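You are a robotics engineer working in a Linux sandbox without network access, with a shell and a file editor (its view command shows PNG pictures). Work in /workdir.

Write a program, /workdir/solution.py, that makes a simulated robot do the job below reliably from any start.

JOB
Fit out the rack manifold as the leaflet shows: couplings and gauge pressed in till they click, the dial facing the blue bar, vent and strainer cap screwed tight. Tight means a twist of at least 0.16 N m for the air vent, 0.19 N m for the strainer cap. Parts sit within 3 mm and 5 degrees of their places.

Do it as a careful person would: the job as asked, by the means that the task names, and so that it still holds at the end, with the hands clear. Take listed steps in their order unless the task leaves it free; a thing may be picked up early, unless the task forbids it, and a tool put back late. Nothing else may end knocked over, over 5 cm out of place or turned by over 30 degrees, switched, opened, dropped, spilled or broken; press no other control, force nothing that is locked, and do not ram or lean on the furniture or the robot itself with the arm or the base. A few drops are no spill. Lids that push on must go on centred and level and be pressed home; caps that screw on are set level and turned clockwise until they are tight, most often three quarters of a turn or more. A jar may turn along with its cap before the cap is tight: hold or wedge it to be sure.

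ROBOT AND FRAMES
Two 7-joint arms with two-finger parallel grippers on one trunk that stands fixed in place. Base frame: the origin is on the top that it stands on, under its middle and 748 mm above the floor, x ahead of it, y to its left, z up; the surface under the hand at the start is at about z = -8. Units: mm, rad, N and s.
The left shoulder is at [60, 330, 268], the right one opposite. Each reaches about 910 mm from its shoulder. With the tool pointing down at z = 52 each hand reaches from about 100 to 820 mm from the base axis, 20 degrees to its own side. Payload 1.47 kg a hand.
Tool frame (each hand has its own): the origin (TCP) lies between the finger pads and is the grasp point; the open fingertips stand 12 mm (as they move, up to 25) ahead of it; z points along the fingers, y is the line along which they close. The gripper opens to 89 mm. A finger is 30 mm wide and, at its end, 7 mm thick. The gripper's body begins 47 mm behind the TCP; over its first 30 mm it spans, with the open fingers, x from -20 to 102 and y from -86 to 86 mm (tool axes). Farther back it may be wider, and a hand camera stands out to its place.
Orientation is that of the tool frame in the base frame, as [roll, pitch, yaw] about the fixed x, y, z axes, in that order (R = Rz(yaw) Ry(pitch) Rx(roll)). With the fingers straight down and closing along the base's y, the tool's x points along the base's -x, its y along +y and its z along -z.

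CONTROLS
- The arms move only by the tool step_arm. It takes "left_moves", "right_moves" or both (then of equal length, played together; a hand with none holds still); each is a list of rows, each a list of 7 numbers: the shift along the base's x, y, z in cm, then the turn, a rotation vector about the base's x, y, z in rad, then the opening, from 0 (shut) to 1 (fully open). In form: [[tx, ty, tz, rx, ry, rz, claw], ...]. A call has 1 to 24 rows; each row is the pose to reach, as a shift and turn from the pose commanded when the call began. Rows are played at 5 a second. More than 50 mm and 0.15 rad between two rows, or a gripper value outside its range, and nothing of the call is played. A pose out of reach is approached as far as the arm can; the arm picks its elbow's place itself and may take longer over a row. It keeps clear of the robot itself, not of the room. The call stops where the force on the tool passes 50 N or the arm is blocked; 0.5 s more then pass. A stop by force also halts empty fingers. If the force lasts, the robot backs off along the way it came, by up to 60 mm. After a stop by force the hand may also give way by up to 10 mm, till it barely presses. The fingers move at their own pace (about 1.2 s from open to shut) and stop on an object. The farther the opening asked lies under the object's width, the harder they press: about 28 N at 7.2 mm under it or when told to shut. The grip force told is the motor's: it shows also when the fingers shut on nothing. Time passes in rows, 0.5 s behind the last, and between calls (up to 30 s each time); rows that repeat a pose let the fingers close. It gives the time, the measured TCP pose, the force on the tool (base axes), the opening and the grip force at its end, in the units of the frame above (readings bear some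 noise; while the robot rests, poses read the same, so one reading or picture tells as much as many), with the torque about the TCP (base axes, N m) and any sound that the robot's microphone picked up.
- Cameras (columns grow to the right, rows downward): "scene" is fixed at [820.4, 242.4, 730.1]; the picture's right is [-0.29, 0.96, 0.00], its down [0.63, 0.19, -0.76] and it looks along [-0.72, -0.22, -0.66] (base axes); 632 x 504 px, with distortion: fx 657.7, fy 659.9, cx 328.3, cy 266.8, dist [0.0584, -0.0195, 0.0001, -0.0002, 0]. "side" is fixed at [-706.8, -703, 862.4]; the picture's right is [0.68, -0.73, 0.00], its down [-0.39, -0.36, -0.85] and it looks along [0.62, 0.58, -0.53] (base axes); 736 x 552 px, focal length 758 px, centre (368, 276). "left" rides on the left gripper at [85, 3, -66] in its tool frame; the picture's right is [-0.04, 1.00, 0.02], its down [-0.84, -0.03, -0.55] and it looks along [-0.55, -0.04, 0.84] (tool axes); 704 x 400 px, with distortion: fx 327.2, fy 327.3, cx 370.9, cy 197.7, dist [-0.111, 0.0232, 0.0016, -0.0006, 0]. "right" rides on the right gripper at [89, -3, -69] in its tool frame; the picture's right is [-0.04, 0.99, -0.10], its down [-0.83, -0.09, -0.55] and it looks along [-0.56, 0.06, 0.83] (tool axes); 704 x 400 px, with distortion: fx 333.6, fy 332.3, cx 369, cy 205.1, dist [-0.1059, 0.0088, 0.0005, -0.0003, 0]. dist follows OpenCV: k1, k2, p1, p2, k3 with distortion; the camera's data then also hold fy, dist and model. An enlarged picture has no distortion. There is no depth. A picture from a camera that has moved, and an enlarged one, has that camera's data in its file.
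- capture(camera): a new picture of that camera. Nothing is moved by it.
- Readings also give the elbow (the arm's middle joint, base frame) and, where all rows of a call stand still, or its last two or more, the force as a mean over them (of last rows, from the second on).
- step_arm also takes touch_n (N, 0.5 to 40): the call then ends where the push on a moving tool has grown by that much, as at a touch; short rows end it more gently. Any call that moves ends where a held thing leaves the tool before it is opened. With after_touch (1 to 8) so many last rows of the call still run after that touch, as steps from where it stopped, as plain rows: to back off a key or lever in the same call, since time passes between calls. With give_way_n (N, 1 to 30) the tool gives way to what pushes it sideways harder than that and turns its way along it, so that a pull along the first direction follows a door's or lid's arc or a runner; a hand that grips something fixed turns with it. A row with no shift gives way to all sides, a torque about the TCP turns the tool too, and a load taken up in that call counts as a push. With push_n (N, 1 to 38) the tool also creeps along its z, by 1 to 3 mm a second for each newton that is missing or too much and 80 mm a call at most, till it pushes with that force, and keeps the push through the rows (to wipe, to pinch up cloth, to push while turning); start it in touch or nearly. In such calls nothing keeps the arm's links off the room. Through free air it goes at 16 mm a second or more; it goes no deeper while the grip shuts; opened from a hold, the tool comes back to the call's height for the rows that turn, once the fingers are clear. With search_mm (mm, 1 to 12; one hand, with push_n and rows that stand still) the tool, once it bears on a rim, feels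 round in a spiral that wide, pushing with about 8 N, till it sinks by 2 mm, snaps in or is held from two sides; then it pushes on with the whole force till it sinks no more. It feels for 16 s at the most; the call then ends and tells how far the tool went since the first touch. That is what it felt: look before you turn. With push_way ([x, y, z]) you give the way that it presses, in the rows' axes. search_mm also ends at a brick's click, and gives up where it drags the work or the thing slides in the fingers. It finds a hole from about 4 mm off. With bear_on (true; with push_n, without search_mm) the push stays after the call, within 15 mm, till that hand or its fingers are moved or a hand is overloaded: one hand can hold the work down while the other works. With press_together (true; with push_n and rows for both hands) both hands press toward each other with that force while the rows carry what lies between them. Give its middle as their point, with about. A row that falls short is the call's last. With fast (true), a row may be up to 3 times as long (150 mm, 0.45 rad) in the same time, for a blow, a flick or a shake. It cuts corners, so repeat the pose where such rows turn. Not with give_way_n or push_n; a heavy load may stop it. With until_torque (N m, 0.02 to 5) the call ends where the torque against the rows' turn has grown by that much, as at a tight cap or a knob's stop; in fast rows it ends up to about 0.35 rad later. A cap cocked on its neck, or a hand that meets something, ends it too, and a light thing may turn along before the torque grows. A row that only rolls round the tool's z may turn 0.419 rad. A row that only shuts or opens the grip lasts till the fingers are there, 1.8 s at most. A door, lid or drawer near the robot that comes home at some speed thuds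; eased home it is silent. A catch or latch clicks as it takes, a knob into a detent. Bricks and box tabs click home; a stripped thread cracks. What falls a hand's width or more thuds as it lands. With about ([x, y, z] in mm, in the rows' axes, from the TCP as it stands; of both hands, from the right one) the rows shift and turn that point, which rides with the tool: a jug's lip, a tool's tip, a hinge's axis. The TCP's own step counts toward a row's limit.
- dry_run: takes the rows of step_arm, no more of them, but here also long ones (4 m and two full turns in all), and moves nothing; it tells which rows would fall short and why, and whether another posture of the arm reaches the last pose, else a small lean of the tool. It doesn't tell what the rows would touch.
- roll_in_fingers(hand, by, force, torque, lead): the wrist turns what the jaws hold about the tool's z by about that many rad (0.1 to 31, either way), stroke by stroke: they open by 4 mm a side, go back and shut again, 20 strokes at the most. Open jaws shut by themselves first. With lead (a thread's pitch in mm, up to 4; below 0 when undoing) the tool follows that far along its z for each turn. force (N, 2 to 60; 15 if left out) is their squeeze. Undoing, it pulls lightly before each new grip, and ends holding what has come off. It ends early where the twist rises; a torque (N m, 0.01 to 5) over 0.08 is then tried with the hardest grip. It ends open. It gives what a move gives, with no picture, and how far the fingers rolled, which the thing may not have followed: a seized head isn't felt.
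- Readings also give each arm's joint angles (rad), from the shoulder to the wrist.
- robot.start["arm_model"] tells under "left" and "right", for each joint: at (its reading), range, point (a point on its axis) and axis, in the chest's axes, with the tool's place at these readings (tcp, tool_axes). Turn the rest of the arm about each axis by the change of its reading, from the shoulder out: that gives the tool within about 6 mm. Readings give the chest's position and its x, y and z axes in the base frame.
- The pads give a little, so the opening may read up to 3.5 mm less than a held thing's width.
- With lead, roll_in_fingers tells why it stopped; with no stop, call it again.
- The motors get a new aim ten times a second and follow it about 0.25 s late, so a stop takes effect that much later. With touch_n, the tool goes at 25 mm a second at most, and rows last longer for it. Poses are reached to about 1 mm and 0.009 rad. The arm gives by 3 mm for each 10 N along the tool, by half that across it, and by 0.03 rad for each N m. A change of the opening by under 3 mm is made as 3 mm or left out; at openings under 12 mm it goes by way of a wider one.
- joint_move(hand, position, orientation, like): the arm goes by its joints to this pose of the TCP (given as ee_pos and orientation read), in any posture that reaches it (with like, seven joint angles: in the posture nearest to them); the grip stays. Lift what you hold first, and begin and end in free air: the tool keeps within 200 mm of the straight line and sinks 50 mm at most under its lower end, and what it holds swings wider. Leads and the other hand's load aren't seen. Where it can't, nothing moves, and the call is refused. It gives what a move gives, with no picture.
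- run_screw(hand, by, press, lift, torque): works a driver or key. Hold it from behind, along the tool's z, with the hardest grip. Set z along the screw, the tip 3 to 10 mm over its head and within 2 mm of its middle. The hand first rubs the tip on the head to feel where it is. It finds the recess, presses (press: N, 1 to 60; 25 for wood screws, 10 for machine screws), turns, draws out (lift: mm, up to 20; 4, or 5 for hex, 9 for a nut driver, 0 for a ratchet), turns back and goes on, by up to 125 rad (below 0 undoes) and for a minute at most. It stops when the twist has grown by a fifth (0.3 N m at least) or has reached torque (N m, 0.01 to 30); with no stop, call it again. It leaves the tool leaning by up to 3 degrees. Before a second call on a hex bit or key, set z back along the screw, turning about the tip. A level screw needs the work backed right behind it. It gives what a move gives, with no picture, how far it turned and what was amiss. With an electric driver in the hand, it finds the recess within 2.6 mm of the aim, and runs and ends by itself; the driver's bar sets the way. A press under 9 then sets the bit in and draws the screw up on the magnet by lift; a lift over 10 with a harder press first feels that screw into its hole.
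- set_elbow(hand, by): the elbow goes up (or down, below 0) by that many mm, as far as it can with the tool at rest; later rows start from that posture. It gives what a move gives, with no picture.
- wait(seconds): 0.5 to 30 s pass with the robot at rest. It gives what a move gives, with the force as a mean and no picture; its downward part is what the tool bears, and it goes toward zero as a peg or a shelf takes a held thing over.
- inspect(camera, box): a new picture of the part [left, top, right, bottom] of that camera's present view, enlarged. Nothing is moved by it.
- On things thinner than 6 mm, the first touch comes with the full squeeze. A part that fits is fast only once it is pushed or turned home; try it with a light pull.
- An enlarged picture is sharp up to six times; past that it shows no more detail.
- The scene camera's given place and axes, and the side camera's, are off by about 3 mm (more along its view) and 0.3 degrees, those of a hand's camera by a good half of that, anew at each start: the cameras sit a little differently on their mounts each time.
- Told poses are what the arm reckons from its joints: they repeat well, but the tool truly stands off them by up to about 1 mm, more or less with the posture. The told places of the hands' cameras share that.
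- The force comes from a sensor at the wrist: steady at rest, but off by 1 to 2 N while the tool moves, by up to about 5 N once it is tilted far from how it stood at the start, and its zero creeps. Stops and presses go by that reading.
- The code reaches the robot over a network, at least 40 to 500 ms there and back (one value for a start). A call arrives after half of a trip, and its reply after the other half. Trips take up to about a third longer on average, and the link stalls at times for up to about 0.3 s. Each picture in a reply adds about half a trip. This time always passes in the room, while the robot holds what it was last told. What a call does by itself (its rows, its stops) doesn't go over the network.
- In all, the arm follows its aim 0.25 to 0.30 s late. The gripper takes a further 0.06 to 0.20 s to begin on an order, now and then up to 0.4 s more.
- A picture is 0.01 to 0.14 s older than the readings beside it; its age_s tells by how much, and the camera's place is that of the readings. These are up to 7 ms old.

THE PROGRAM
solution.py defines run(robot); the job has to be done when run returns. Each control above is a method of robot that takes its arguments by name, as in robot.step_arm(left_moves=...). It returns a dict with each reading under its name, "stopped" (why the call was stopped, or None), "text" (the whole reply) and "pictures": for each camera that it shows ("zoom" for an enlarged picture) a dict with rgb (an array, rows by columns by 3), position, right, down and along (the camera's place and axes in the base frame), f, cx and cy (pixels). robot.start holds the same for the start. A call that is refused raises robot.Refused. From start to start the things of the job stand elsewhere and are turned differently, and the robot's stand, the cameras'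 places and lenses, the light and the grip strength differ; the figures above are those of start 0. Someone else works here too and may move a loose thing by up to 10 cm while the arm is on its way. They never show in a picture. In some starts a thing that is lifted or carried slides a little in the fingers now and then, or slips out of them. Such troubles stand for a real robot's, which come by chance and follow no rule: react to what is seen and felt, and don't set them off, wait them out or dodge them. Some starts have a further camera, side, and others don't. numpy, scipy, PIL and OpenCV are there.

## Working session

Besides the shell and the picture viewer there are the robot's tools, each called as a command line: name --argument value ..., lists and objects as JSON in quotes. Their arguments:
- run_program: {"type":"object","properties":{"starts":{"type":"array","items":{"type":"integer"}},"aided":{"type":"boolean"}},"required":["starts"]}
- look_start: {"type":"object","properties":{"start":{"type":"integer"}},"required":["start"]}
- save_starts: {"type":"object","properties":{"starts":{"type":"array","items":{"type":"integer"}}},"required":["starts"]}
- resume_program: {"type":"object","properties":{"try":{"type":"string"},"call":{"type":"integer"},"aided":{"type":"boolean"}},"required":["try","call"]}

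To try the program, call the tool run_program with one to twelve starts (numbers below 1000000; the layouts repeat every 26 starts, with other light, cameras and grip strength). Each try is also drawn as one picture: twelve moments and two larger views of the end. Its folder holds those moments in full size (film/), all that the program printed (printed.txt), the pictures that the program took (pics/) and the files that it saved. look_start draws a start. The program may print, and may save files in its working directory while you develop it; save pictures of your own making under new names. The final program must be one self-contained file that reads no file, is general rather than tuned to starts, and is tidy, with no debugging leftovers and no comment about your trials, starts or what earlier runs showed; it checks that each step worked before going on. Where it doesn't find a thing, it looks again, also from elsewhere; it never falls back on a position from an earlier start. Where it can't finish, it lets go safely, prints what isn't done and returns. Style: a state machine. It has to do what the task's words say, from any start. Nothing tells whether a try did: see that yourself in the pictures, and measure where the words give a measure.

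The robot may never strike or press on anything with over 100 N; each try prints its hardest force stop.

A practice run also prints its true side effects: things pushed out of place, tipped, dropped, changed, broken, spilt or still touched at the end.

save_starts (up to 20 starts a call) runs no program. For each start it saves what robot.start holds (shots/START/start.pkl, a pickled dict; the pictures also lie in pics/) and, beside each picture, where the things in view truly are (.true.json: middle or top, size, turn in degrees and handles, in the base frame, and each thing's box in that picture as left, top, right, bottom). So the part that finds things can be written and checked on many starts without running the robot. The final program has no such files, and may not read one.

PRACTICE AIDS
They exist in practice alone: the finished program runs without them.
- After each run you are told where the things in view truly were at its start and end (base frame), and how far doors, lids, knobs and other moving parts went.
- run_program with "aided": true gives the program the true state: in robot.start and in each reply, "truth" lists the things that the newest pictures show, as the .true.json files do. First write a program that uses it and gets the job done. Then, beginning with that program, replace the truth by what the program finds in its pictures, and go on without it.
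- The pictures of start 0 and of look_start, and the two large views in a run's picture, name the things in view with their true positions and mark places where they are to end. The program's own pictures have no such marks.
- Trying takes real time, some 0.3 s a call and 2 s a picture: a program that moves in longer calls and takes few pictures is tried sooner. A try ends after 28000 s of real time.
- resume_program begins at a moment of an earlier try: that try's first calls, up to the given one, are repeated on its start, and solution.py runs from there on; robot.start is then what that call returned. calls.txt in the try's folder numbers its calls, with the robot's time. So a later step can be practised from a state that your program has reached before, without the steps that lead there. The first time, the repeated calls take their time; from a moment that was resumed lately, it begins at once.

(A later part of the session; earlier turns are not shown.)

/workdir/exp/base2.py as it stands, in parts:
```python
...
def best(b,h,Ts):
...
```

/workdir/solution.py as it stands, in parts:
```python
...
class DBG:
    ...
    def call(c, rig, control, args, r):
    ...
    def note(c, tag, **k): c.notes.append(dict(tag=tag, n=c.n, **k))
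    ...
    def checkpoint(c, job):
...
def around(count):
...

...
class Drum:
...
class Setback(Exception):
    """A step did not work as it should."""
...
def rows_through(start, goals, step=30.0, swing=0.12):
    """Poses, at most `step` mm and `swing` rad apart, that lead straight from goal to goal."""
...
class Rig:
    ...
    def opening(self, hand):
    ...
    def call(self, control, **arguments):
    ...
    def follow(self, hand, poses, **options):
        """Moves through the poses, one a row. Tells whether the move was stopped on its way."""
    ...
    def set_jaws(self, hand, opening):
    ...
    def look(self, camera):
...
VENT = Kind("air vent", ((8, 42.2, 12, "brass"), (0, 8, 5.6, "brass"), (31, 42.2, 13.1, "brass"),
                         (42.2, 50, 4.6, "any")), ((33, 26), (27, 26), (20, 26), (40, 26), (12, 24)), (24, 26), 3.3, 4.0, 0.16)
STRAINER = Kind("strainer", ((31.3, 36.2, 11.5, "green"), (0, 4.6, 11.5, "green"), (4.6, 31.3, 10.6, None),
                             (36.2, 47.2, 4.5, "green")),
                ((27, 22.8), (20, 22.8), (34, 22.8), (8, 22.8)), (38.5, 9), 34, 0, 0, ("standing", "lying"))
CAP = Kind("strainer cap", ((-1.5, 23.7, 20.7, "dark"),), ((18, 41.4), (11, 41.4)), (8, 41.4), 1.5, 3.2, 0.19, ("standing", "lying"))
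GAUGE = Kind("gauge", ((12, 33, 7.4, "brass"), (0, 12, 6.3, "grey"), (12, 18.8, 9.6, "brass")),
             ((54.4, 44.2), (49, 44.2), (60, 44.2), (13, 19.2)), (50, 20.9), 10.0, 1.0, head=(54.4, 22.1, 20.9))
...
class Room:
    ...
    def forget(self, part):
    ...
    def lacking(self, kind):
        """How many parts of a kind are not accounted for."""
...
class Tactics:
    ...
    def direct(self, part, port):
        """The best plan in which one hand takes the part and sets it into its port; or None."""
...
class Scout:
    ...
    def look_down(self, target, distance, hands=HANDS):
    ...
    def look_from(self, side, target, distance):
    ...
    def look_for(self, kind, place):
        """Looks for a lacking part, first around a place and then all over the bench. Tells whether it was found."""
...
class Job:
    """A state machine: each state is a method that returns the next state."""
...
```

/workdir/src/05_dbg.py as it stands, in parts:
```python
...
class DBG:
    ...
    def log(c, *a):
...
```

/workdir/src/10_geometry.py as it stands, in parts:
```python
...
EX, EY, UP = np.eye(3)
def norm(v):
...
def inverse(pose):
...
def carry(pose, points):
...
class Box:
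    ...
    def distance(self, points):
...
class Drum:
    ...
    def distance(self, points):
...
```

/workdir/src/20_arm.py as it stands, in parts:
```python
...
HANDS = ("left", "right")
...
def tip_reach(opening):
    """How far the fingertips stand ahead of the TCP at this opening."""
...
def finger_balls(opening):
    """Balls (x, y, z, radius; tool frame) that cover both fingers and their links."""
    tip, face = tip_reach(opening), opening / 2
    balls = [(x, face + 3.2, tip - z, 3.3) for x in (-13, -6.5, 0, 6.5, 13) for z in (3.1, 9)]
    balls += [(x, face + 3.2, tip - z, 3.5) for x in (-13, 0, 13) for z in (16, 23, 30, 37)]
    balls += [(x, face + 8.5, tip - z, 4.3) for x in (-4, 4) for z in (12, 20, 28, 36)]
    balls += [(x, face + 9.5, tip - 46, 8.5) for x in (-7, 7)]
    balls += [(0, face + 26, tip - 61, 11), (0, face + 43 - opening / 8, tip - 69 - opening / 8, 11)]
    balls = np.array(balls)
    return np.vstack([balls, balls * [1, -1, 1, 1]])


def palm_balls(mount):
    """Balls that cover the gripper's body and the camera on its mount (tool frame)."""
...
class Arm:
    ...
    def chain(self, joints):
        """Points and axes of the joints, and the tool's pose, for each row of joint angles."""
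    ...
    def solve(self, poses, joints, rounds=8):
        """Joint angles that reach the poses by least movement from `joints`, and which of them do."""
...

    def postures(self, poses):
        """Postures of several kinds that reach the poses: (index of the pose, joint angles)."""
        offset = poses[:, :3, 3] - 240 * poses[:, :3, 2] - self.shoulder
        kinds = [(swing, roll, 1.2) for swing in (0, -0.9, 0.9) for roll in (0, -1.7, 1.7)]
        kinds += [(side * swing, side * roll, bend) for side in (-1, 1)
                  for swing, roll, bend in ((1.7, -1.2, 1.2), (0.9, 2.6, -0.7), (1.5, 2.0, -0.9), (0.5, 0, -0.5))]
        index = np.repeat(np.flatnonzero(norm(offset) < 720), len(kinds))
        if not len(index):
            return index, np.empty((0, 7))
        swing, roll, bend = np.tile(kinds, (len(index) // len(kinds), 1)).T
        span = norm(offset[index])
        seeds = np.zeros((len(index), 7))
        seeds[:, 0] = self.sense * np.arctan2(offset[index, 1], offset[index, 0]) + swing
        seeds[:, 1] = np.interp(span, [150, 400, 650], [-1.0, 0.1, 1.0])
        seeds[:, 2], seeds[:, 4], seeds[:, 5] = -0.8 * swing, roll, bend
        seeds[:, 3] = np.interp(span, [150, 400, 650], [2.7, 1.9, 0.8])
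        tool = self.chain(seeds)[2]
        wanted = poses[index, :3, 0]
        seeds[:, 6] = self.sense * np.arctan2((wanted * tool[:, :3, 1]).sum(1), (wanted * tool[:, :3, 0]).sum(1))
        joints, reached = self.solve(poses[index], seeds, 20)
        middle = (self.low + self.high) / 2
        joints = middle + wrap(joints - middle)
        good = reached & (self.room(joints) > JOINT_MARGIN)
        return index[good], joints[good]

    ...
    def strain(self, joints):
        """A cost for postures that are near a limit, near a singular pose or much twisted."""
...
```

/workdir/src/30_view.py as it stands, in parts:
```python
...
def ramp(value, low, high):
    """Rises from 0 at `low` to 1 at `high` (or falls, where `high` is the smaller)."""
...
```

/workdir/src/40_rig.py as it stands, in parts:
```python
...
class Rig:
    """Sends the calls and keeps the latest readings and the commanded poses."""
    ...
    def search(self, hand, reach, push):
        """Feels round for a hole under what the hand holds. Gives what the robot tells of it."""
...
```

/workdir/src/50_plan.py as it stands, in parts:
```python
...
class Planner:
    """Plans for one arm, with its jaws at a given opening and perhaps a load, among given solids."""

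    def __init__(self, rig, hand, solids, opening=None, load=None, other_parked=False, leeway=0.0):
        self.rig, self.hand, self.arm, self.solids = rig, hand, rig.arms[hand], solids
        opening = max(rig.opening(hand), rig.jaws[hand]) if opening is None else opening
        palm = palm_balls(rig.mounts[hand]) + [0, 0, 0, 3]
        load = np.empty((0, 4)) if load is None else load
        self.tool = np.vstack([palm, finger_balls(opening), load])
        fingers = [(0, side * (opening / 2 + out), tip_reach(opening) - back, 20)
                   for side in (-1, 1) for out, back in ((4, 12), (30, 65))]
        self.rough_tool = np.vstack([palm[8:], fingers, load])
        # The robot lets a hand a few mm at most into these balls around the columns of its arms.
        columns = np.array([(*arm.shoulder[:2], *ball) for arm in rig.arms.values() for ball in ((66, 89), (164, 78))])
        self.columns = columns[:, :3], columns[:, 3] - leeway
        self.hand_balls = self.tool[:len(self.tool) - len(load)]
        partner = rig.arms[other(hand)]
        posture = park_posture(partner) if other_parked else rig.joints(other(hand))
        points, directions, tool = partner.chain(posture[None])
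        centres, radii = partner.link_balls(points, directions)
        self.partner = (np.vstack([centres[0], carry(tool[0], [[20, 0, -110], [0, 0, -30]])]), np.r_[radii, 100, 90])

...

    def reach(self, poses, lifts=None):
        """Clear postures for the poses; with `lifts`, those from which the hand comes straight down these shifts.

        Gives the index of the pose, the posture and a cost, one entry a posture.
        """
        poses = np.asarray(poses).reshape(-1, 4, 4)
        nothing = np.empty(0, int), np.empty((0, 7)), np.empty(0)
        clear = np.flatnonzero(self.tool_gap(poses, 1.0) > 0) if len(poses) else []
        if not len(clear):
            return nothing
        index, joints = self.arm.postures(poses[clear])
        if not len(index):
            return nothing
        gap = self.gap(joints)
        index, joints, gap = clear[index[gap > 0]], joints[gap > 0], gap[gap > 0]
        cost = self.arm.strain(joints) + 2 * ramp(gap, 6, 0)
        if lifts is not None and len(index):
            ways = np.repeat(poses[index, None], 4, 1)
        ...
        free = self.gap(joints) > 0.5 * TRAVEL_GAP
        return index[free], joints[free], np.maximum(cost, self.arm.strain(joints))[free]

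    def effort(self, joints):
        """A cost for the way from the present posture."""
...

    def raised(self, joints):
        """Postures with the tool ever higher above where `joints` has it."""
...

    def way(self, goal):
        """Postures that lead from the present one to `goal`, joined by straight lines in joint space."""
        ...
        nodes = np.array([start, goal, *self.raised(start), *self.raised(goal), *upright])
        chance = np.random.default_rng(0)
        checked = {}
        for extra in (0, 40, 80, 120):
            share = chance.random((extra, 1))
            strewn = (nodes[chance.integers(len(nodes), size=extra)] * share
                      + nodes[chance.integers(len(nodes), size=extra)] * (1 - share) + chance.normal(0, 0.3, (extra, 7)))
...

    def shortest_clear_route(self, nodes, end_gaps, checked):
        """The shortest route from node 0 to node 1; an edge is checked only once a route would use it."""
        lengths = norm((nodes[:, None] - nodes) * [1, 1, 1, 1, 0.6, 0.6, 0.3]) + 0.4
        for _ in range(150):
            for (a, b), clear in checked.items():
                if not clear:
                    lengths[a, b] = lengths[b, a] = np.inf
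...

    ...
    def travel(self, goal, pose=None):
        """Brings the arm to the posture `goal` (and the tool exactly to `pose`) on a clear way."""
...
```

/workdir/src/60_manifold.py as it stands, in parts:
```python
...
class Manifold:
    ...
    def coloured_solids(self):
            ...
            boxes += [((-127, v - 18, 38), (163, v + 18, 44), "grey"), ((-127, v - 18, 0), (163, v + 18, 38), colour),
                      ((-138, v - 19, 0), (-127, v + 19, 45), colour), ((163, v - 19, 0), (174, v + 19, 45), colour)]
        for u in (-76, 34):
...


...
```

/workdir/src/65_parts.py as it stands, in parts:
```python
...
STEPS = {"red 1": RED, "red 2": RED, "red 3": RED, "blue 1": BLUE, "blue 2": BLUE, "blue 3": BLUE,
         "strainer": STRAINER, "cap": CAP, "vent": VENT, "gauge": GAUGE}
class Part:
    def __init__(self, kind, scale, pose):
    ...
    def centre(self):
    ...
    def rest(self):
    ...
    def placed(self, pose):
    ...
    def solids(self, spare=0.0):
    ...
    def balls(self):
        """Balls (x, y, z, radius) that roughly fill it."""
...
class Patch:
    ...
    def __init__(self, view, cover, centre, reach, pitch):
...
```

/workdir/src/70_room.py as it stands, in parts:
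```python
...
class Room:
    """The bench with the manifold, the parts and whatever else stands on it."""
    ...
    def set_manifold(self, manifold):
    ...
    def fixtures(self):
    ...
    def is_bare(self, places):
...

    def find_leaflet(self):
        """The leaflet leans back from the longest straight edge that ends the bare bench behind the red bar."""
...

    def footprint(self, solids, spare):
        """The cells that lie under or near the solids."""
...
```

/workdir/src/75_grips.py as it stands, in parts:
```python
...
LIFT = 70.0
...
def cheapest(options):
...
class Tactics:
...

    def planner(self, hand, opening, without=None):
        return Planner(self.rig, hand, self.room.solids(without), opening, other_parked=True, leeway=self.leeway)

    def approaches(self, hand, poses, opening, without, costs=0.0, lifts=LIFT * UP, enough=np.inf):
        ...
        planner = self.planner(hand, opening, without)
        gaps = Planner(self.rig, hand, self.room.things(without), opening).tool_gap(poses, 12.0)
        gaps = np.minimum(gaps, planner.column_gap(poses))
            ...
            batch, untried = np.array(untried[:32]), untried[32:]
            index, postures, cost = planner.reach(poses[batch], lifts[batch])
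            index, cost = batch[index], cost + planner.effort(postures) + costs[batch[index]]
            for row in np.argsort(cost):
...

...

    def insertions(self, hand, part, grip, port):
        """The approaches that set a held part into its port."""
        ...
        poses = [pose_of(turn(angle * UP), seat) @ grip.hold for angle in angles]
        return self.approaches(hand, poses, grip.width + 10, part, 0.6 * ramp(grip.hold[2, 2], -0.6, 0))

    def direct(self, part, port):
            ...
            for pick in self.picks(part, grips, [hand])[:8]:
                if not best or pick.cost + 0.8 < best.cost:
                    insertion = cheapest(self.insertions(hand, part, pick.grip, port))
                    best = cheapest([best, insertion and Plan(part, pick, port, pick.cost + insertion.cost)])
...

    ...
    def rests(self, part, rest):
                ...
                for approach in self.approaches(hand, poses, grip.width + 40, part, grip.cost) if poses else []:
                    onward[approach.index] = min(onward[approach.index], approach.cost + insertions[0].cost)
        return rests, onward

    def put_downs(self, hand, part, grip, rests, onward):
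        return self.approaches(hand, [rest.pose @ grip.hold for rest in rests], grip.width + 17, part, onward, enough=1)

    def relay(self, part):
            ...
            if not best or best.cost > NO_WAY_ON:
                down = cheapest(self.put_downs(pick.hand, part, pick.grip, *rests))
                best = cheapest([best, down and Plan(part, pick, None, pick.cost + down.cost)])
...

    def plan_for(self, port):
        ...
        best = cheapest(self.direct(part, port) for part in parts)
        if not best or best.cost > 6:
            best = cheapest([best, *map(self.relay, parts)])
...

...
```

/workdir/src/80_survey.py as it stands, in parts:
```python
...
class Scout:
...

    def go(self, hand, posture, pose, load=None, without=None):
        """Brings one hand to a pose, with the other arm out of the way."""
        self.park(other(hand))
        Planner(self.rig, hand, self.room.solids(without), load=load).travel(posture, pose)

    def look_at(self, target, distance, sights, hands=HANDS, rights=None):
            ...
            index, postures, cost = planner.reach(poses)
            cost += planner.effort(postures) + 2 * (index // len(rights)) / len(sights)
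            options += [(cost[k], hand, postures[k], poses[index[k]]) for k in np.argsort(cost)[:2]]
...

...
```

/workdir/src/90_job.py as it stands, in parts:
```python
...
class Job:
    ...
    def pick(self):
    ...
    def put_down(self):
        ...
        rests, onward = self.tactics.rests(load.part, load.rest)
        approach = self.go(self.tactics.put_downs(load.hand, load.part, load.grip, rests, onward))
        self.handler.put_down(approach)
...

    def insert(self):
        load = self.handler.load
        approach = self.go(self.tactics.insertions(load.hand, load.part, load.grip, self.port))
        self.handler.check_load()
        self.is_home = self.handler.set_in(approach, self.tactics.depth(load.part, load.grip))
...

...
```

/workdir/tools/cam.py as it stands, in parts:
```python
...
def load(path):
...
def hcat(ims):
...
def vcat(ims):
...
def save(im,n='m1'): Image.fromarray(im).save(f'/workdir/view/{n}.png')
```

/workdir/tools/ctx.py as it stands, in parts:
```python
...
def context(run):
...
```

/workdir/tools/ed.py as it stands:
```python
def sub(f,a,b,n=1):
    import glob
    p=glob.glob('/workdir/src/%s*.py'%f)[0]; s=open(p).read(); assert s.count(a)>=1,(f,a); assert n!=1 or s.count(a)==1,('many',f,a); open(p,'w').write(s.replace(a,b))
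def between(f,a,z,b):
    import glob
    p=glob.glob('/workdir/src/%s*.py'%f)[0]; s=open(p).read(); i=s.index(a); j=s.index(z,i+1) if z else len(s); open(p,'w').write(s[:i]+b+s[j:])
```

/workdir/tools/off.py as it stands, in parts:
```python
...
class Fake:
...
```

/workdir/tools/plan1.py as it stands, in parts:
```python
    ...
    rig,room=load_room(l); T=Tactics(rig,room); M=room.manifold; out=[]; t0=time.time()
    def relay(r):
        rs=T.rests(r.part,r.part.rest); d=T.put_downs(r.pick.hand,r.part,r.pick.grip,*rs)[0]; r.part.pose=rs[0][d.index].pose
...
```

View /workdir/view/m1.png

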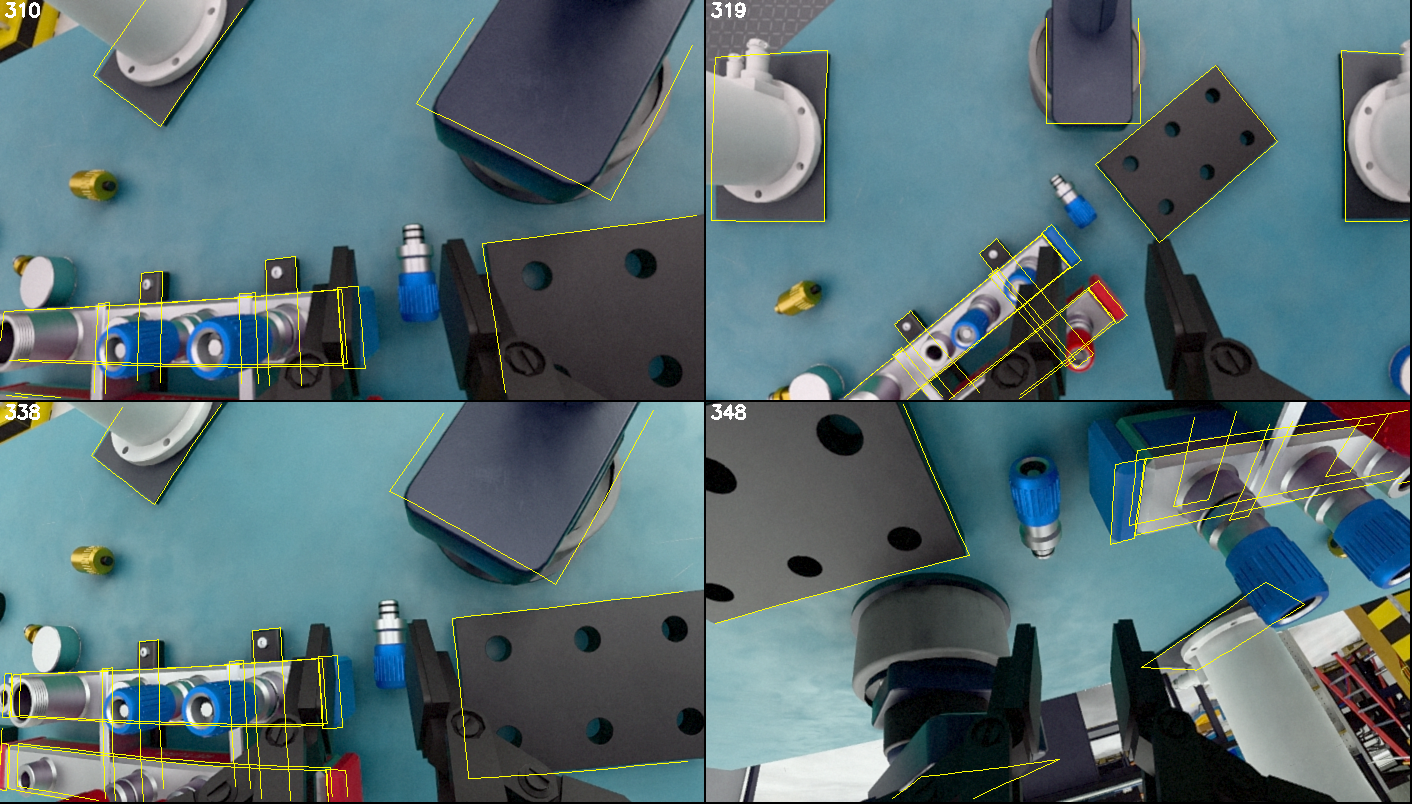

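```bash
cd /workdir && cat > tools/touch.py <<'EOF'
"""touch.py RUN N... : nearest model balls at logged calls"""
import sys,re; sys.path.insert(0,'/workdir/tools')
from ctx import *
run=sys.argv[1] if 'start' in sys.argv[1] else '0*_start'+sys.argv[1]
vs,no,room=context(run); d=sorted(glob.glob('/workdir/runs/'+run))[-1]; rig=Rig(Fake(0))
for n in map(int,sys.argv[2:]):
    l=[l for l in open(d+'/log.txt') if l.startswith('[%d '%n) and ']   . ' in l][0]
    m=re.search(r'\. \S+ ([lr]) .*?\[([^]]*)\] F .* w (\S+) .* q \[([^]]*)\]',l); h=HANDS[m[1]=='r']; q=np.array(m[4].split(),float)
    T=rig.arms[h].chain(q[None])[2][0]; T[:3,3]=np.array(m[2].split(','),float); B=np.vstack([finger_balls(float(m[3])),palm_balls(rig.mounts[h])]); P=carry(T,B[:,:3])
    c=[x for x in no if x['tag']=='check' and x['n']<=n][-1]; S=room.fixtures()+[s for k,p in c['ports'].items() for s in Part(STEPS[k],room.manifold.scale,p).solids()]+[s for k,p in c['loose'] for s in Part(KINDS[k],room.manifold.scale,p).solids()]
    D=np.array([s.distance(P)-B[:,3] for s in S])
    for i in np.argsort(D.min(1))[:3]: j=D[i].argmin(); print(n,'solid',i,'of',len(room.fixtures()),S[i].centre.round(),'gap %.1f'%D[i,j],'ball',B[j].round(1),'at',P[j].round())
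EOF
python3 tools/touch.py 189 313 331 341; python3 tools/at.py 191 190 196 200; python3 tools/at.py 191 362 367 250 q; python3 tools/at.py 187 600 607 160 n;  python3 tools/at.py 188 425 430 160 n
```

```text
313 solid 14 of 31 [159. -22.  17.] gap 3.3 ball [ -4.  -23.4  12.6   4.3] at [144. -21.  46.]
313 solid 61 of 31 [131.  -5.   5.] gap 10.8 ball [-13.   18.   21.5   3.3] at [122.   9.  25.]
313 solid 46 of 31 [181. -48.  86.] gap 13.2 ball [  0.  -54.1 -48.1  11. ] at [188. -13.  98.]
331 solid 14 of 31 [159. -22.  17.] gap 3.5 ball [ 4.  23.  12.6  4.3] at [142. -23.  47.]
331 solid 46 of 31 [181. -48.  86.] gap 7.2 ball [  0.   53.9 -48.   11. ] at [178. -19. 104.]
331 solid 50 of 31 [181. -48.  98.] gap 11.1 ball [  0.   53.9 -48.   11. ] at [178. -19. 104.]
341 solid 14 of 31 [159. -22.  17.] gap 3.4 ball [ -4.  -23.   12.6   4.3] at [144. -21.  46.]
341 solid 69 of 31 [132.  -5.   5.] gap 11.3 ball [-13.   17.7  21.5   3.3] at [123.   9.  25.]
341 solid 46 of 31 [181. -48.  86.] gap 12.8 ball [  0.  -53.9 -48.   11. ] at [189. -14.  97.]
[190] . r t [392.8 -84.9 25.9] F [0.2 1.0 0.7] w 40.0 0.2 5: TOUCH 
[190] BENCH error 1.07
[191] . r t [391.1 -85.1 27.8] F [0.3 0.7 0.2] w 40.0 0.0
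[192] . r [391.2 -85.1 27.8] F [0.3 1.0 0.1] w 22.1 27.7
[192] TAKE miss [-1.14 -0.66 -0.05] width 22.1 22.72
[193] . r [391.3 -84.7 83.6] F [0.4 0.8 0.2] w 10.8 0.1 5: the held thing left the tool 
[193] SETBACK Setback the right arm was stopped on its way
[193] STATE recover red 3
[193] STATE find red 3
[194] . joint r [392.1 -69.7 150.5] F [0.5 0.7 0.3] w 10.8 0.1
[195] . joint r [379.7 -52.2 227.0] F [0.3 0.4 0.6] w 10.8 0.1
[196] STATE choose red 3
[196] PLAN red coupling [365.69 -86.62 7.55] lying right red 3 cost 2.38 z [-0.94 0. -0.34] x [-0.34 0. 0.94] open 39.72
[196] STATE pick red 3
[362] . r [437.2 -516.5 384.8] F [0.7 0.2 -0.6] w 22.3 27.4 q [-0.08 -0.83 -0.28 2.69 1.63 0.09 -1.13]
[363] . r [408.6 -514.7 320.7] F [0.9 0.1 -0.2] w 22.3 27.8 q [-0.2 -0.88 -0.28 2.85 1.39 0.18 -0.53]
[363] posture off [-0.6 0.16 0.37 0.19 -0.61 0.51 0.8 ] [ 0.4 -1.04 -0.65 2.66 2. -0.32 -1.33]
[363] refused [ 0.85 -1.49 -1.24 2.84 2.63 -0.89 -0.93] joint_move was refused: it found no way there; nothing moved
[364] . r [369.1 -513.1 259.4] F [0.9 0.2 -0.2] w 22.3 28.4 q [-0.25 -0.98 -0.35 3.02 1.43 0.18 -0.02]
[365] . r [355.5 -473.0 216.3] F [0.4 0.5 -0.9] w 22.3 28.3 q [-0.93 -0.96 0.17 3.09 1.46 0.82 0.24] {'right hand out of reach approached as far as the arm can': "row 8 (row 8: the arm would meet the robot's body; short by 7.0 mm and 0.035 rad)"}
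[365] SETBACK Setback the right arm fell short of its pose
[365] STATE recover blue 3
[365] STATE put_down blue 3
[365] refused [ 0.64 0.26 0.39 2.43 0.99 -0.25 -0.84] joint_move was refused: it found no way there; nothing moved
[366] . r [443.4 -354.1 176.1] F [0.3 0.6 -0.9] w 22.3 28.1 q [-0.74 -0.59 0.62 2.82 1.43 0.63 -0.24]
[367] . r [479.1 -125.3 132.8] F [0.3 0.6 -0.7] w 22.3 28.2 q [-0.63 -0.07 1.23 2.56 1.28 0.05 -0.72]
[601] BENCH error 2.24
[603] TAKE miss [ 1.35 -0.7 -2.08] width 46.1 46.52
[604] STATE insert gauge
[607] HELD slip 4.7 match 1.19 gauge true-model [-2. -1.7 -3.7] [ 1.5 -0.3 4.3] tilt 2 yaw -44.0 model yaw 46 foot/top [-3.5 -3. ]
[607] SETBACK Setback the gauge sits 5 mm off in the fingers
[607] STATE recover gauge
[607] STATE put_down gauge
[426] UNSEEN
[426] TRUE air vent true-model [ 0.5 -0.2 -0.3] tilt 90 yaw -76.0 model yaw 0 foot/top [-14.3 12.7]
[429] TRUE air vent true-model [ 2.2 0.4 -0.3] tilt 90 yaw -76.0 model yaw 0 foot/top [-14.3 12.7]
```

```bash
cd /workdir && cat > tools/slips.py <<'EOF'
import glob,re,numpy as np,sys
for d in sorted(glob.glob('/workdir/runs/%s*'%(sys.argv[1] if sys.argv[1:] else '0'))):
    try: L=open(d+'/log.txt').read().split('\n')
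    except: continue
    k=0; path=None
    for l in L:
        m=re.match(r'\[(\d+) (\d+)s.*?\]   \. (\S+) ([lr]) .*?\[([^]]*)\] F ',l)
        if m: p=np.array(m[5].split(','),float); t=int(m[2]); n=int(m[1])
        if 'TAKE miss' in l: k+=1; path=[p]; t0=t; n0=n
        elif m and path is not None:
            path.append(p)
            if 'left the tool' in l: print(d[14:],'take',k,'call',n,'+%d calls'%(n-n0),'+%ds'%(t-t0),'way %.0f'%np.linalg.norm(np.diff(path,axis=0),axis=1).sum(),'at',p,'from',path[0]); path=None
EOF
python3 tools/slips.py; cat >> tools/touch.py <<'EOF'
    s=S[D.min(1).argmin()]
    if isinstance(s,Box):
        G=np.stack(np.meshgrid(*[np.linspace(-1,1,41)]*3),-1).reshape(-1,3); G=carry(inverse(T),s.centre+(G*s.half)@s.axes.T); G[:,1]=np.abs(G[:,1])-float(m[3])/2; G[:,2]=tip_reach(float(m[3]))-G[:,2]
        for xm in (5,10,16): H=G[(np.abs(G[:,0])<xm)&(G[:,2]>0)]; print('  |x|<',xm,H[H[:,1].argmin()].round(1) if len(H) else None, H[(H[:,1]-.3*H[:,2]).argmin()].round(1) if len(H) else None)
EOF
python3 tools/touch.py 189 313 331 341 | grep '|x|'
```

```text
030_start5 take 9 call 380 +4 calls +10s way 540 at [ 440.4 -394.1  208.2] from [ 261.4 -514.8   56.1]
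030_start5 take 12 call 663 +24 calls +58s way 639 at [ 422.1 -518.8  321.1] from [ 231.9 -612.    21.6]
030_start5 take 14 call 722 +2 calls +3s way 123 at [490.3  12.2 143.2] from [490.1  11.6  20.1]
034_start160 take 4 call 201 +10 calls +25s way 596 at [ 247.7 -329.3  102.4] from [  68.9 -205.5   25.6]
035_start183 take 5 call 267 +9 calls +32s way 1272 at [480.3 165.5  68. ] from [ 414.5 -368.5   16.1]
036_start190 take 2 call 109 +1 calls +1s way 60 at [387.7 -44.   81.2] from [387.4 -44.3  21.2]
036_start191 take 2 call 101 +2 calls +3s way 138 at [ 275.1 -621.4   98.9] from [ 222.8 -668.    28.1]
036_start191 take 5 call 193 +1 calls +1s way 56 at [391.3 -84.7  83.6] from [391.2 -85.1  27.8]
  |x|< 5 [-4.5 12.1  1.3] [-4.4 12.3  2.8]
  |x|< 10 [-9.8 10.9  0.2] [-9.9 11.9  8.4]
  |x|< 16 [-15.5   9.9   1.3] [-15.3  11.5  13.9]
  |x|< 5 [ 4.7 11.3  1. ] [ 4.2 11.8  3.4]
  |x|< 10 [ 9.8 10.4  0.5] [ 9.8 11.5  7.3]
  |x|< 16 [15.7  9.5  0.5] [15.4 11.3 11.2]
  |x|< 5 [-4.8 12.1  1.1] [-4.7 12.2  2.6]
  |x|< 10 [-10.   10.8   0. ] [-9.3 11.8  7.5]
  |x|< 16 [-15.7   9.8   1.2] [-15.4  11.2  13.8]
```

```bash
cd /workdir && rm -f view/*; cat > /tmp/e.py <<'EOF'
import sys; sys.path.insert(0,'/workdir/tools')
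from ed import *
sub('60','((-138, v - 19, 0)','((-140, v - 19, 0)')
sub('60','(174, v + 19, 45)','(176, v + 19, 45)')
sub('20','[(x, face + 3.2, tip - z, 3.5) for x in (-13, 0, 13) for z in (16, 23, 30, 37)]','[(x, face + 4, tip - z, 4.2) for x in (-12, 0, 12) for z in (15, 22, 30, 37)]')
EOF
python3 /tmp/e.py; cat > tools/carry.py <<'EOF'
import sys,re; sys.path.insert(0,'/workdir/tools')
from ctx import *
rig=Rig(Fake(0)); ims=[]; H=[]; W=[]
for d in sorted(sum([glob.glob('/workdir/runs/%s*'%a) for a in sys.argv[1:]],[])):
    no=pickle.load(open(d+'/dbg.pkl','rb'))['notes']; c=[x for x in no if x['tag']=='check'][0]; room=Room(rig); room.set_manifold(Manifold(*c['numbers'])); room.bare=np.unpackbits(c['bare'])[:room.bare.size].reshape(room.bare.shape)>0
    for b in c['leaflet']: B=Box.__new__(Box); B.__dict__.update(b); room.leaflet.append(B)
    im=np.zeros(room.bare.shape+(3,),np.uint8); im[room.bare]=(0,90,90); im[room.footprint(room.fixtures(),0)]=130
    on=False; last={}
    for l in open(d+'/log.txt'):
        if 'TAKE miss' in l: on=True; H.append(0); W.append(0)
        if 'SET ' in l or 'SETBACK' in l or 'STATE choose' in l: on=False
        m=re.search(r'\. \S+ ([lr]) .*?\[([^]]*)\] F .* w (\S+) .* q \[([^]]*)\]',l)
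        if not m: continue
        h=HANDS[m[1]=='r']; q=np.array(m[4].split(),float)
        if on:
            P=rig.arms[h].chain(np.linspace(last[h],q,10))[2][:,:3,3]; H[-1]=max(H[-1],P[:,2].max()); W[-1]+=norm(np.diff(P,axis=0)).sum()
            for a,b in zip(P,P[1:]): cv2.line(im,*[tuple(((p-room.cells[0,0])[1::-1]/4).astype(int).tolist()) for p in (a,b)],(255,int(255*ramp(a[2],400,150)),0))
        last[h]=q
    ims.append(cv2.resize(im[::-1,::-1],None,fx=.55,fy=.55,interpolation=cv2.INTER_AREA))
print(len(H),np.percentile(H,[10,25,50,75,90,100]).round(),np.percentile(W,[10,25,50,75,90,100]).round())
save(vcat([hcat(ims[i:i+5]) for i in range(0,len(ims),5)]))
EOF
python3 tools/carry.py 035 036
```

```text
127 [159. 168. 209. 305. 463. 735.] [ 306.  399.  523.  890. 1279. 1667.]
```

View /workdir/view/m1.png

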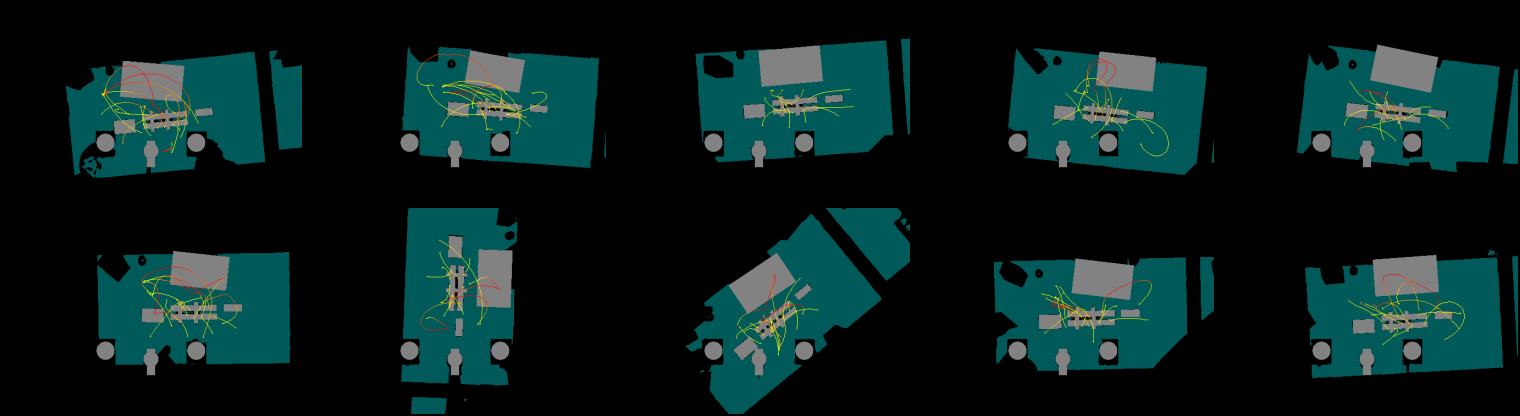

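```bash
cd /workdir && cp -r src bak/src_036 && cat > /tmp/e.py <<'EOF'
import sys; sys.path.insert(0,'/workdir/tools')
from ed import *
sub('50','''    def __init__(self, rig, hand, solids, opening=None, load=None, other_parked=False, leeway=0.0):
        self.rig, self.hand, self.arm, self.solids = rig, hand, rig.arms[hand], solids
''','''    def __init__(self, rig, hand, solids, opening=None, load=None, hazard=None, other_parked=False, leeway=0.0):
        self.rig, self.hand, self.arm, self.solids = rig, hand, rig.arms[hand], solids
        self.hazard = hazard  # tells, for places, how bad it would be if the load fell from there
''')
between('50','''    def effort(self, joints):''','''    def raised(self''','''    def exposure(self, starts, ends):
        """For lines in joint space, the length (m) of the load's way, weighted by the hazard on it."""
        joints = starts + np.linspace(0, 1, 7)[:, None, None] * (ends - starts)
        if not self.hazard or not joints.size:
            return 0.0
        places = self.arm.chain(joints.reshape(-1, 7))[2][:, :3, 3].reshape(7, -1, 3)
        return (norm(np.diff(places, axis=0)) * self.hazard((places[1:] + places[:-1]) / 2)).sum(0) / 1000

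    def effort(self, joints, start=None):
        """A cost for the way to each posture from `start`, or from the present one."""
        start = self.rig.joints(self.hand) if start is None else start
        span = norm((joints - start) * [1, 1, 1, 1, 0.8, 0.8, 0.5])
        return (0.4 if self.hazard else 0.12) * span + self.exposure(start, joints)

    def low_postures(self, start, goal, chance):
        """Postures between two others, with the tool hardly higher than it is at these."""
        share = chance.uniform(0.1, 0.9, (50, 1))
        joints = start + share * (goal - start) + chance.normal(0, 0.1, (50, 7))
        poses, (first, last) = self.arm.chain(joints)[2], self.arm.chain(np.array([start, goal]))[2][:, :3, 3]
        poses[:, :3, 3] = first + share * (last - first) + chance.normal(0, 60, (50, 3))
        poses[:, 2, 3] = max(first[2], last[2]) + chance.uniform(-20, 90, 50)
        joints, reached = self.arm.solve(poses, joints)
        return joints[reached]

''')
sub('50','''        chance = np.random.default_rng(0)
        checked = {}
''','''        chance = np.random.default_rng(0)
        if self.hazard:
            nodes = np.vstack([nodes, self.low_postures(start, goal, chance)])
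        checked = {}
''')
sub('50','''[1, 1, 1, 1, 0.6, 0.6, 0.3]) + 0.4
''','''[1, 1, 1, 1, 0.6, 0.6, 0.3]) + 0.4
        a, b = np.triu_indices(len(nodes), 1)
        lengths[a, b] = lengths[b, a] = lengths[a, b] + 4 * self.exposure(nodes[a], nodes[b])
''')
sub('20','''    def postures(self, poses):
        """Postures of several kinds that reach the poses: (index of the pose, joint angles)."""''','''    def postures(self, poses, near):
        """Postures of several kinds that reach the poses, one of them like `near`: (index of the pose, joint angles)."""''')
sub('20','''        kinds = [(swing, roll, 1.2) for swing in (0, -0.9, 0.9) for roll in (0, -1.7, 1.7)]
''','''        kinds = [(0, 0, 0)] + [(swing, roll, 1.2) for swing in (0, -0.9, 0.9) for roll in (0, -1.7, 1.7)]
''')
sub('20','''        tool = self.chain(seeds)[2]
''','''        seeds[::len(kinds), :6] = near[:6]
        tool = self.chain(seeds)[2]
''')
sub('50','''    def reach(self, poses, lifts=None):''','''    def reach(self, poses, lifts=None, start=None):''')
sub('50','''        Gives the index of the pose, the posture and a cost, one entry a posture.
        """
''','''        Gives the index of the pose, the posture and a cost, one entry a posture.
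        The cost includes the way from the posture `start`, or from the present one.
        """
        start = self.rig.joints(self.hand) if start is None else start
''')
sub('50','self.arm.postures(poses[clear])','self.arm.postures(poses[clear], start)')
sub('50','''        return index[free], joints[free], np.maximum(cost, self.arm.strain(joints))[free]''','''        cost = np.maximum(cost, self.arm.strain(joints)) + self.exposure(start, joints)
        cost += (0.4 if self.hazard else 0.12) * norm((joints - start) * [1, 1, 1, 1, 0.8, 0.8, 0.5])
        return index[free], joints[free], cost[free]''')
between('50','''    def effort(self, joints, start''','''    def low_postures''','')
sub('80','cost += planner.effort(postures) + 2 *','cost += 2 *')
sub('80','''        Planner(self.rig, hand, self.room.solids(without), load=load).travel(posture, pose)''','''        hazard = None if load is None else self.room.hazard
        Planner(self.rig, hand, self.room.solids(), load=load, hazard=hazard).travel(posture, pose)''')
sub('80','pose, load=None, without=None):','pose, load=None):')
sub('70','''    def find_leaflet(self):''','''    def hazard(self, places):
        """How bad it would be if a part fell from each place: least from low over the bare bench."""
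        return 1 + (places[..., 2] / 200) ** 2 + 2 * ~self.is_bare(places)

    def find_leaflet(self):''')
between('75','''    def planner(self, hand''','''        gaps = Planner(''','''    def planner(self, hand, opening, without=None, loaded=False):
        return Planner(self.rig, hand, self.room.solids(without), opening, hazard=self.room.hazard if loaded else None,
                       other_parked=True, leeway=self.leeway)

    def approaches(self, hand, poses, opening, without, costs=0.0, lifts=LIFT * UP, enough=np.inf, loaded_at=None):
        """The best approach to each of the poses that the hand can reach, the cheapest first.

        For a hand that comes with a load, `loaded_at` is the posture that it comes from.
        """
        poses = np.reshape(poses, (-1, 4, 4))
        planner = self.planner(hand, opening, without, loaded_at is not None)
''')
sub('75','planner.reach(poses[batch], lifts[batch])','planner.reach(poses[batch], lifts[batch], loaded_at)')
sub('75','cost + planner.effort(postures) + costs','cost + costs')
sub('75','def insertions(self, hand, part, grip, port):','def insertions(self, hand, part, grip, port, loaded_at=None):')
sub('75','0.6 * ramp(grip.hold[2, 2], -0.6, 0))','0.6 * ramp(grip.hold[2, 2], -0.6, 0), loaded_at=loaded_at)')
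sub('75','''pick.cost + 0.8 < best.cost:
                    insertion = cheapest(self.insertions(hand, part, pick.grip, port))''','''pick.cost + 2 < best.cost:
                    insertion = cheapest(self.insertions(hand, part, pick.grip, port, pick.posture))''')
sub('75','''                    onward[approach.index] = min(onward[approach.index], approach.cost + insertions[0].cost)
''','''                    span = min(norm(way.posture - approach.posture) * 0.3 + way.cost for way in insertions)
                    way_on = approach.cost + span + norm((approach.pose - insertions[0].pose)[:3, 3]) / 400
                    onward[approach.index] = min(onward[approach.index], way_on)
''')
between('75','''    def put_downs(self''','''    def relay''','''    def put_downs(self, hand, part, grip, loaded_at, rests, onward):
        poses = [rest.pose @ grip.hold for rest in rests]
        return self.approaches(hand, poses, grip.width + 17, part, onward, enough=8, loaded_at=loaded_at)

''')
sub('75','self.put_downs(pick.hand, part, pick.grip, *rests)','self.put_downs(pick.hand, part, pick.grip, pick.posture, *rests)')
sub('75','if not best or best.cost > 6:','if not best or best.cost > 9:')
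sub('90','load.grip, rests, onward))','load.grip, self.rig.joints(load.hand), rests, onward))')
sub('90','load.grip, self.port))\n        self.handler.check','load.grip, self.port, self.rig.joints(load.hand)))\n        self.handler.check')
EOF
python3 /tmp/e.py; cat tools/plan1.py; ls tools
```

```text
import sys; sys.path.insert(0,'/workdir/tools')
from rooms import *
def load_room(l):
    d=pickle.load(open('/workdir/tools/room_%d.pkl'%l,'rb')); mk=Mock(l,g); rig=Rig(mk); room=Room(rig); room.set_manifold(Manifold(*d['numbers'])); room.bare=d['bare']
    for b in d['leaflet']: B=Box.__new__(Box); B.__dict__.update(b); room.leaflet.append(B)
    room.loose=[Part(KINDS[k],room.manifold.scale,p) for k,p in d['loose']]; room.map_unknown()
    for h in HANDS: q=park_posture(rig.arms[h]); mk.put(h,q,rig.arms[h].chain(q[None])[2][0])
    rig.readings.update(mk.r); return rig,room
if __name__=='__main__':
  for l in map(int,sys.argv[1:]):
    rig,room=load_room(l); T=Tactics(rig,room); M=room.manifold; out=[]; t0=time.time()
    def relay(r):
        rs=T.rests(r.part,r.part.rest); d=T.put_downs(r.pick.hand,r.part,r.pick.grip,*rs)[0]; r.part.pose=rs[0][d.index].pose
        return 'R(%s)%s%.0f/%.0f>'%(r.part.kind.name[:3],r.pick.hand[0],r.pick.cost,r.pick.grip.width)
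    for p in [p for p in room.loose if T.will_be_hemmed_in(p)]:
        r=T.relay(p); out.append('E'+(relay(r) if r else 'fail'))
    out.append('(%.0fs)'%(time.time()-t0))
    for port,K in STEPS.items():
        txt=''
        for k in range(4):
            r=T.plan_for(port)
            if not r or r.port: break
            txt+=relay(r)
        if r and r.port: p=r.part; txt+='%s%.0f'%(r.pick.hand[0],r.cost)
        else: p=[p for p in room.loose if p.kind is K][0]; txt+='NONE(%s %s)'%(port,p.centre.round())
        room.loose.remove(p); p=room.in_ports[port]=room.seated(port,M.numbers[3]-np.pi/2)
        if K in(RED,BLUE,GAUGE) and not T.presses(p): txt+='!press'
        if K.twist or K.head:
            n=max([sum(T.free_roll(a,p)) for a in T.grasps_in_port(p,10)[:10]],default=0)
            if n<2: txt+='!roll%.1f'%n
        out.append(txt)
    print(l,'%.0fs'%(time.time()-t0),*out,flush=True)
acc.py
acc2.py
at.py
build.py
cam.py
carry.py
carve.py
ctx.py
det1.py
ed.py
fitc.py
held.py
leaf.py
lg.sh
log.sh
manifolds.pkl
meas1.py
mock.py
mont.py
off.py
ov.py
plan1.py
plot.py
pv.py
res.py
room_0.pkl
room_1.pkl
room_10.pkl
room_11.pkl
room_12.pkl
room_13.pkl
room_14.pkl
room_15.pkl
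room_16.pkl
room_17.pkl
room_18.pkl
room_19.pkl
room_2.pkl
room_20.pkl
room_21.pkl
room_22.pkl
room_23.pkl
room_24.pkl
room_25.pkl
room_3.pkl
room_4.pkl
room_5.pkl
room_6.pkl
room_7.pkl
room_8.pkl
room_9.pkl
rooms.py
selfc.py
selfc2.py
selfc3.py
slips.py
sum.sh
sv.py
t1.py
tight.py
touch.py
truth.py
why.py
why2.py
why3.py
```

```bash
cd /workdir && python3 - <<'EOF'
p='tools/plan1.py'; s=open(p).read()
s=s.replace('''    def relay(r):
''','''    def way(r,d):
        h=r.pick.hand; q0=rig.joints(h); rig.readings[h+'_joint angles']=r.pick.posture.tolist()
        P=Planner(rig,h,room.solids(r.part),r.pick.grip.width,load=r.part.placed(inverse(r.pick.grip.hold)).balls()+[0,0,0,6],hazard=room.hazard)
        try:
            w=np.array([r.pick.posture]+P.way(d.posture)); z=max(P.arm.chain(np.linspace(a,b,9))[2][:,2,3].max() for a,b in zip(w,w[1:])); t='[%d %.1f]'%(z,P.exposure(w[:-1],w[1:]).sum())
        except NoWay: t='[NOWAY]'
        rig.readings[h+'_joint angles']=q0.tolist(); return t
    def relay(r):
''').replace('r.pick.grip,*rs)','r.pick.grip,r.pick.posture,*rs)').replace("r.pick.cost,r.pick.grip.width)","r.pick.cost,r.pick.grip.width)+way(r,d)").replace("txt+='%s%.0f'%(r.pick.hand[0],r.cost)","txt+='%s%.0f'%(r.pick.hand[0],r.cost)+way(r,T.insertions(r.pick.hand,p,r.pick.grip,port,r.pick.posture)[0])")
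open(p,'w').write(s)
EOF
export OMP_NUM_THREADS=1 OPENBLAS_NUM_THREADS=1; (python3 tools/plan1.py 0 1 3 > /tmp/r1.txt 2>&1 & python3 tools/plan1.py 7 9 5 > /tmp/r2.txt 2>&1; wait); cat /tmp/r1.txt /tmp/r2.txt | grep -v '^ODD\|^HEMMED' | tail -20
```

```text
0 40s ER(blu)r3/22>[141 0.4] (13s) r3[163 0.5] r3[179 0.5] r5[176 1.1] l3[175 0.4] l9[164 0.6] R(blu)r2/22>[96 0.1]r3[209 0.6] l2[176 0.2] l3[179 0.3] r9[207 1.0] R(gau)l2/45>[86 0.0]l3[235 0.8]
1 46s (10s) l3[163 0.3] r4[163 0.8] l4[193 0.6] l3[185 0.7] R(blu)r2/22>[94 0.4]l4[165 0.8] R(blu)l9/22>[150 0.7]r5[163 0.7] r4[177 0.4] r3[174 0.5] r3[159 0.6] R(gau)r3/45>[210 1.4]l3[181 1.0]
3 34s (11s) l2[166 0.3] r3[171 1.0] r9[165 0.5] l3[166 0.4] l4[210 0.7] R(blu)l2/22>[119 0.6]r3[174 0.8] l4[181 0.4] r5[181 0.3] r3[162 0.4] r2[176 0.5]
7 56s (15s) r3[168 0.1] r4[189 0.5] R(red)l2/22>[97 0.2]l4[168 0.5] r3[168 0.3] R(blu)r2/22>[105 0.2]l4[175 0.7] R(blu)r5/22>[111 0.2]l3[168 0.4] r4[190 0.8] r2[182 0.6] r5[182 0.3] R(gau)r3/20>[156 0.6]l3[177 0.8]
9 35s (12s) l2[171 0.3] r3[171 0.9] r9[158 0.5] l3[172 0.3] l4[171 0.8] R(blu)r2/23>[98 0.3]l3[228 0.9] l3[191 0.4] l2[183 0.8] r4[167 0.8] r3[181 0.6]
5 44s (8s) r3[165 0.3] l3[166 0.6] R(red)l3/23>[87 0.3]r3[174 0.6] l3[179 0.5] r4[188 0.5] R(blu)l3/23>[141 0.6]r3[211 0.9] r4[175 0.5] l3[181 0.3] r3[161 0.3] R(gau)r4/46>[170 1.4]l3[174 0.7]
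```

```bash
cd /workdir && cat > exp/drop.py <<'EOF'
# practice only: lets go of the load somewhere on a carry
class DROP:
    rng = np.random.default_rng(1); armed = False; late = 0.0
_travel = Planner.travel
def _dropping_travel(self, goal, pose=None):
    if not (self.hazard and DROP.armed): return _travel(self, goal, pose)
    DROP.armed = False; rig, h = self.rig, self.hand
    w = np.array([rig.joints(h)] + self.way(goal)); Q = np.vstack([np.linspace(a, b, 40) for a, b in zip(w, w[1:])]); T = self.arm.chain(Q)[2]
    s = np.r_[0, np.cumsum(norm(np.diff(T[:, :3, 3], axis=0)))]; at = DROP.rng.uniform(0, s[-1] + 60) if DROP.rng.random() > DROP.late else s[-1] - DROP.rng.uniform(10, 120)
    i, j = (min(np.searchsorted(s, x), len(s) - 1) for x in (at - 90, at + 40))
    if i > 3: _travel(self, Q[i])
    old = rig.jaws[h]; rig.jaws[h] = rig.opening(h) + 9
    rows = rows_through(rig.aim[h], [T[(i + j) // 2], T[j]], 40, .14); rig.follow(h, rows + rows[-1:] * 3)
    DBG.log('DROPPED near', T[min(np.searchsorted(s, at), len(s) - 1)][:3, 3].round()); rig.set_jaws(h, old)
    raise Setback('dropped')
Planner.travel = _dropping_travel
EOF
cat > exp/e30.py <<'EOF'
_find = Job.find
def _choose(self):
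    DBG.checkpoint(self); room = self.room; self.count = getattr(self, 'count', 0) + 1
    if self.count == 1: DROP.rng = np.random.default_rng(int(room.manifold.numbers[0] * 1000)); DROP.late = .35; self.odd = []
    if self.count > 22 or not room.loose: return self.finish
    w = np.array([{CAP: 4, VENT: 2.5, GAUGE: 2.5, STRAINER: 2}.get(p.kind, .8) for p in room.loose]); part = room.loose[DROP.rng.choice(len(w), p=w / w.sum())]
    self.port = str(DROP.rng.choice([p for p in STEPS if STEPS[p] is part.kind])); self.part = part; self.attempts[self.port] = 0
    self.plan = self.tactics.direct(part, self.port) or self.tactics.relay(part)
    if not self.plan: DBG.log('RESULT noplan', part.kind.name, part.centre); return self.choose
    DROP.armed = True
    return self.pick
def _findx(self):
    room, rig, K = self.room, self.rig, self.part.kind; room.forget(self.part)
    def true():
        ts = [t for t in DBG.truth if t['name'] == DBG.NAME[K.name] and all(norm(t['centre'] - c) > 12 for c in [p.centre for p in room.loose] + self.odd)]
        return ts[0] if ts else None
    rig.call('wait', seconds=3); rig.look('scene'); t = true()
    if not t: self.scout.look_down(np.r_[self.part.centre[:2], 0], 520); t = true()
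    if not t: DBG.log('RESULT gone', K.name); room.carried.append(self.part); return self.choose
    c = np.array(t['centre']); up = t['foot_top_z'][0] - room.bench; tall = np.ptp(t['foot_top_z'])
    normal = up < 3 and (t['tilt'] < 4 or abs(t['tilt'] - 90) < 5 and not (K.head and tall > 35))
    DBG.log('RESULT', 'normal' if normal else 'ODD', K.name, c, 'uvw', (carry(inverse(room.manifold.pose), c) / room.manifold.scale).round(), 'tilt', t['tilt'], 'yaw', t['yaw'], 'tall', tall, 'went', norm((c - self.part.centre)[:2]).round())
    if not normal or K is CAP:
        n0 = DBG.n; self.scout.look_down(c, 240)
        for a in room.manifold.numbers[3] + around(4): self.scout.look_from(a, c, 240)
        DBG.note('odd', n0=n0, kind=K.name, truth=t)
    if normal or (K is CAP and up < 3):
        try: found = self.scout.look_for(K, self.part.centre)
        finally: DBG.log('RESULT found', room.lacking(K) == 0)
        if found: return self.choose
    room.carried.append(self.part); self.odd.append(c); room.stand.append(Drum(c - 28 * UP, c + 28 * UP, 25))
    return self.choose
Job.choose = _choose; Job.find = _findx; Tactics.will_be_hemmed_in = lambda s, p: False
EOF
python3 tools/build.py exp/drop.py exp/e30.py && python3 -m py_compile solution.py
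```

```text
(no output)
```

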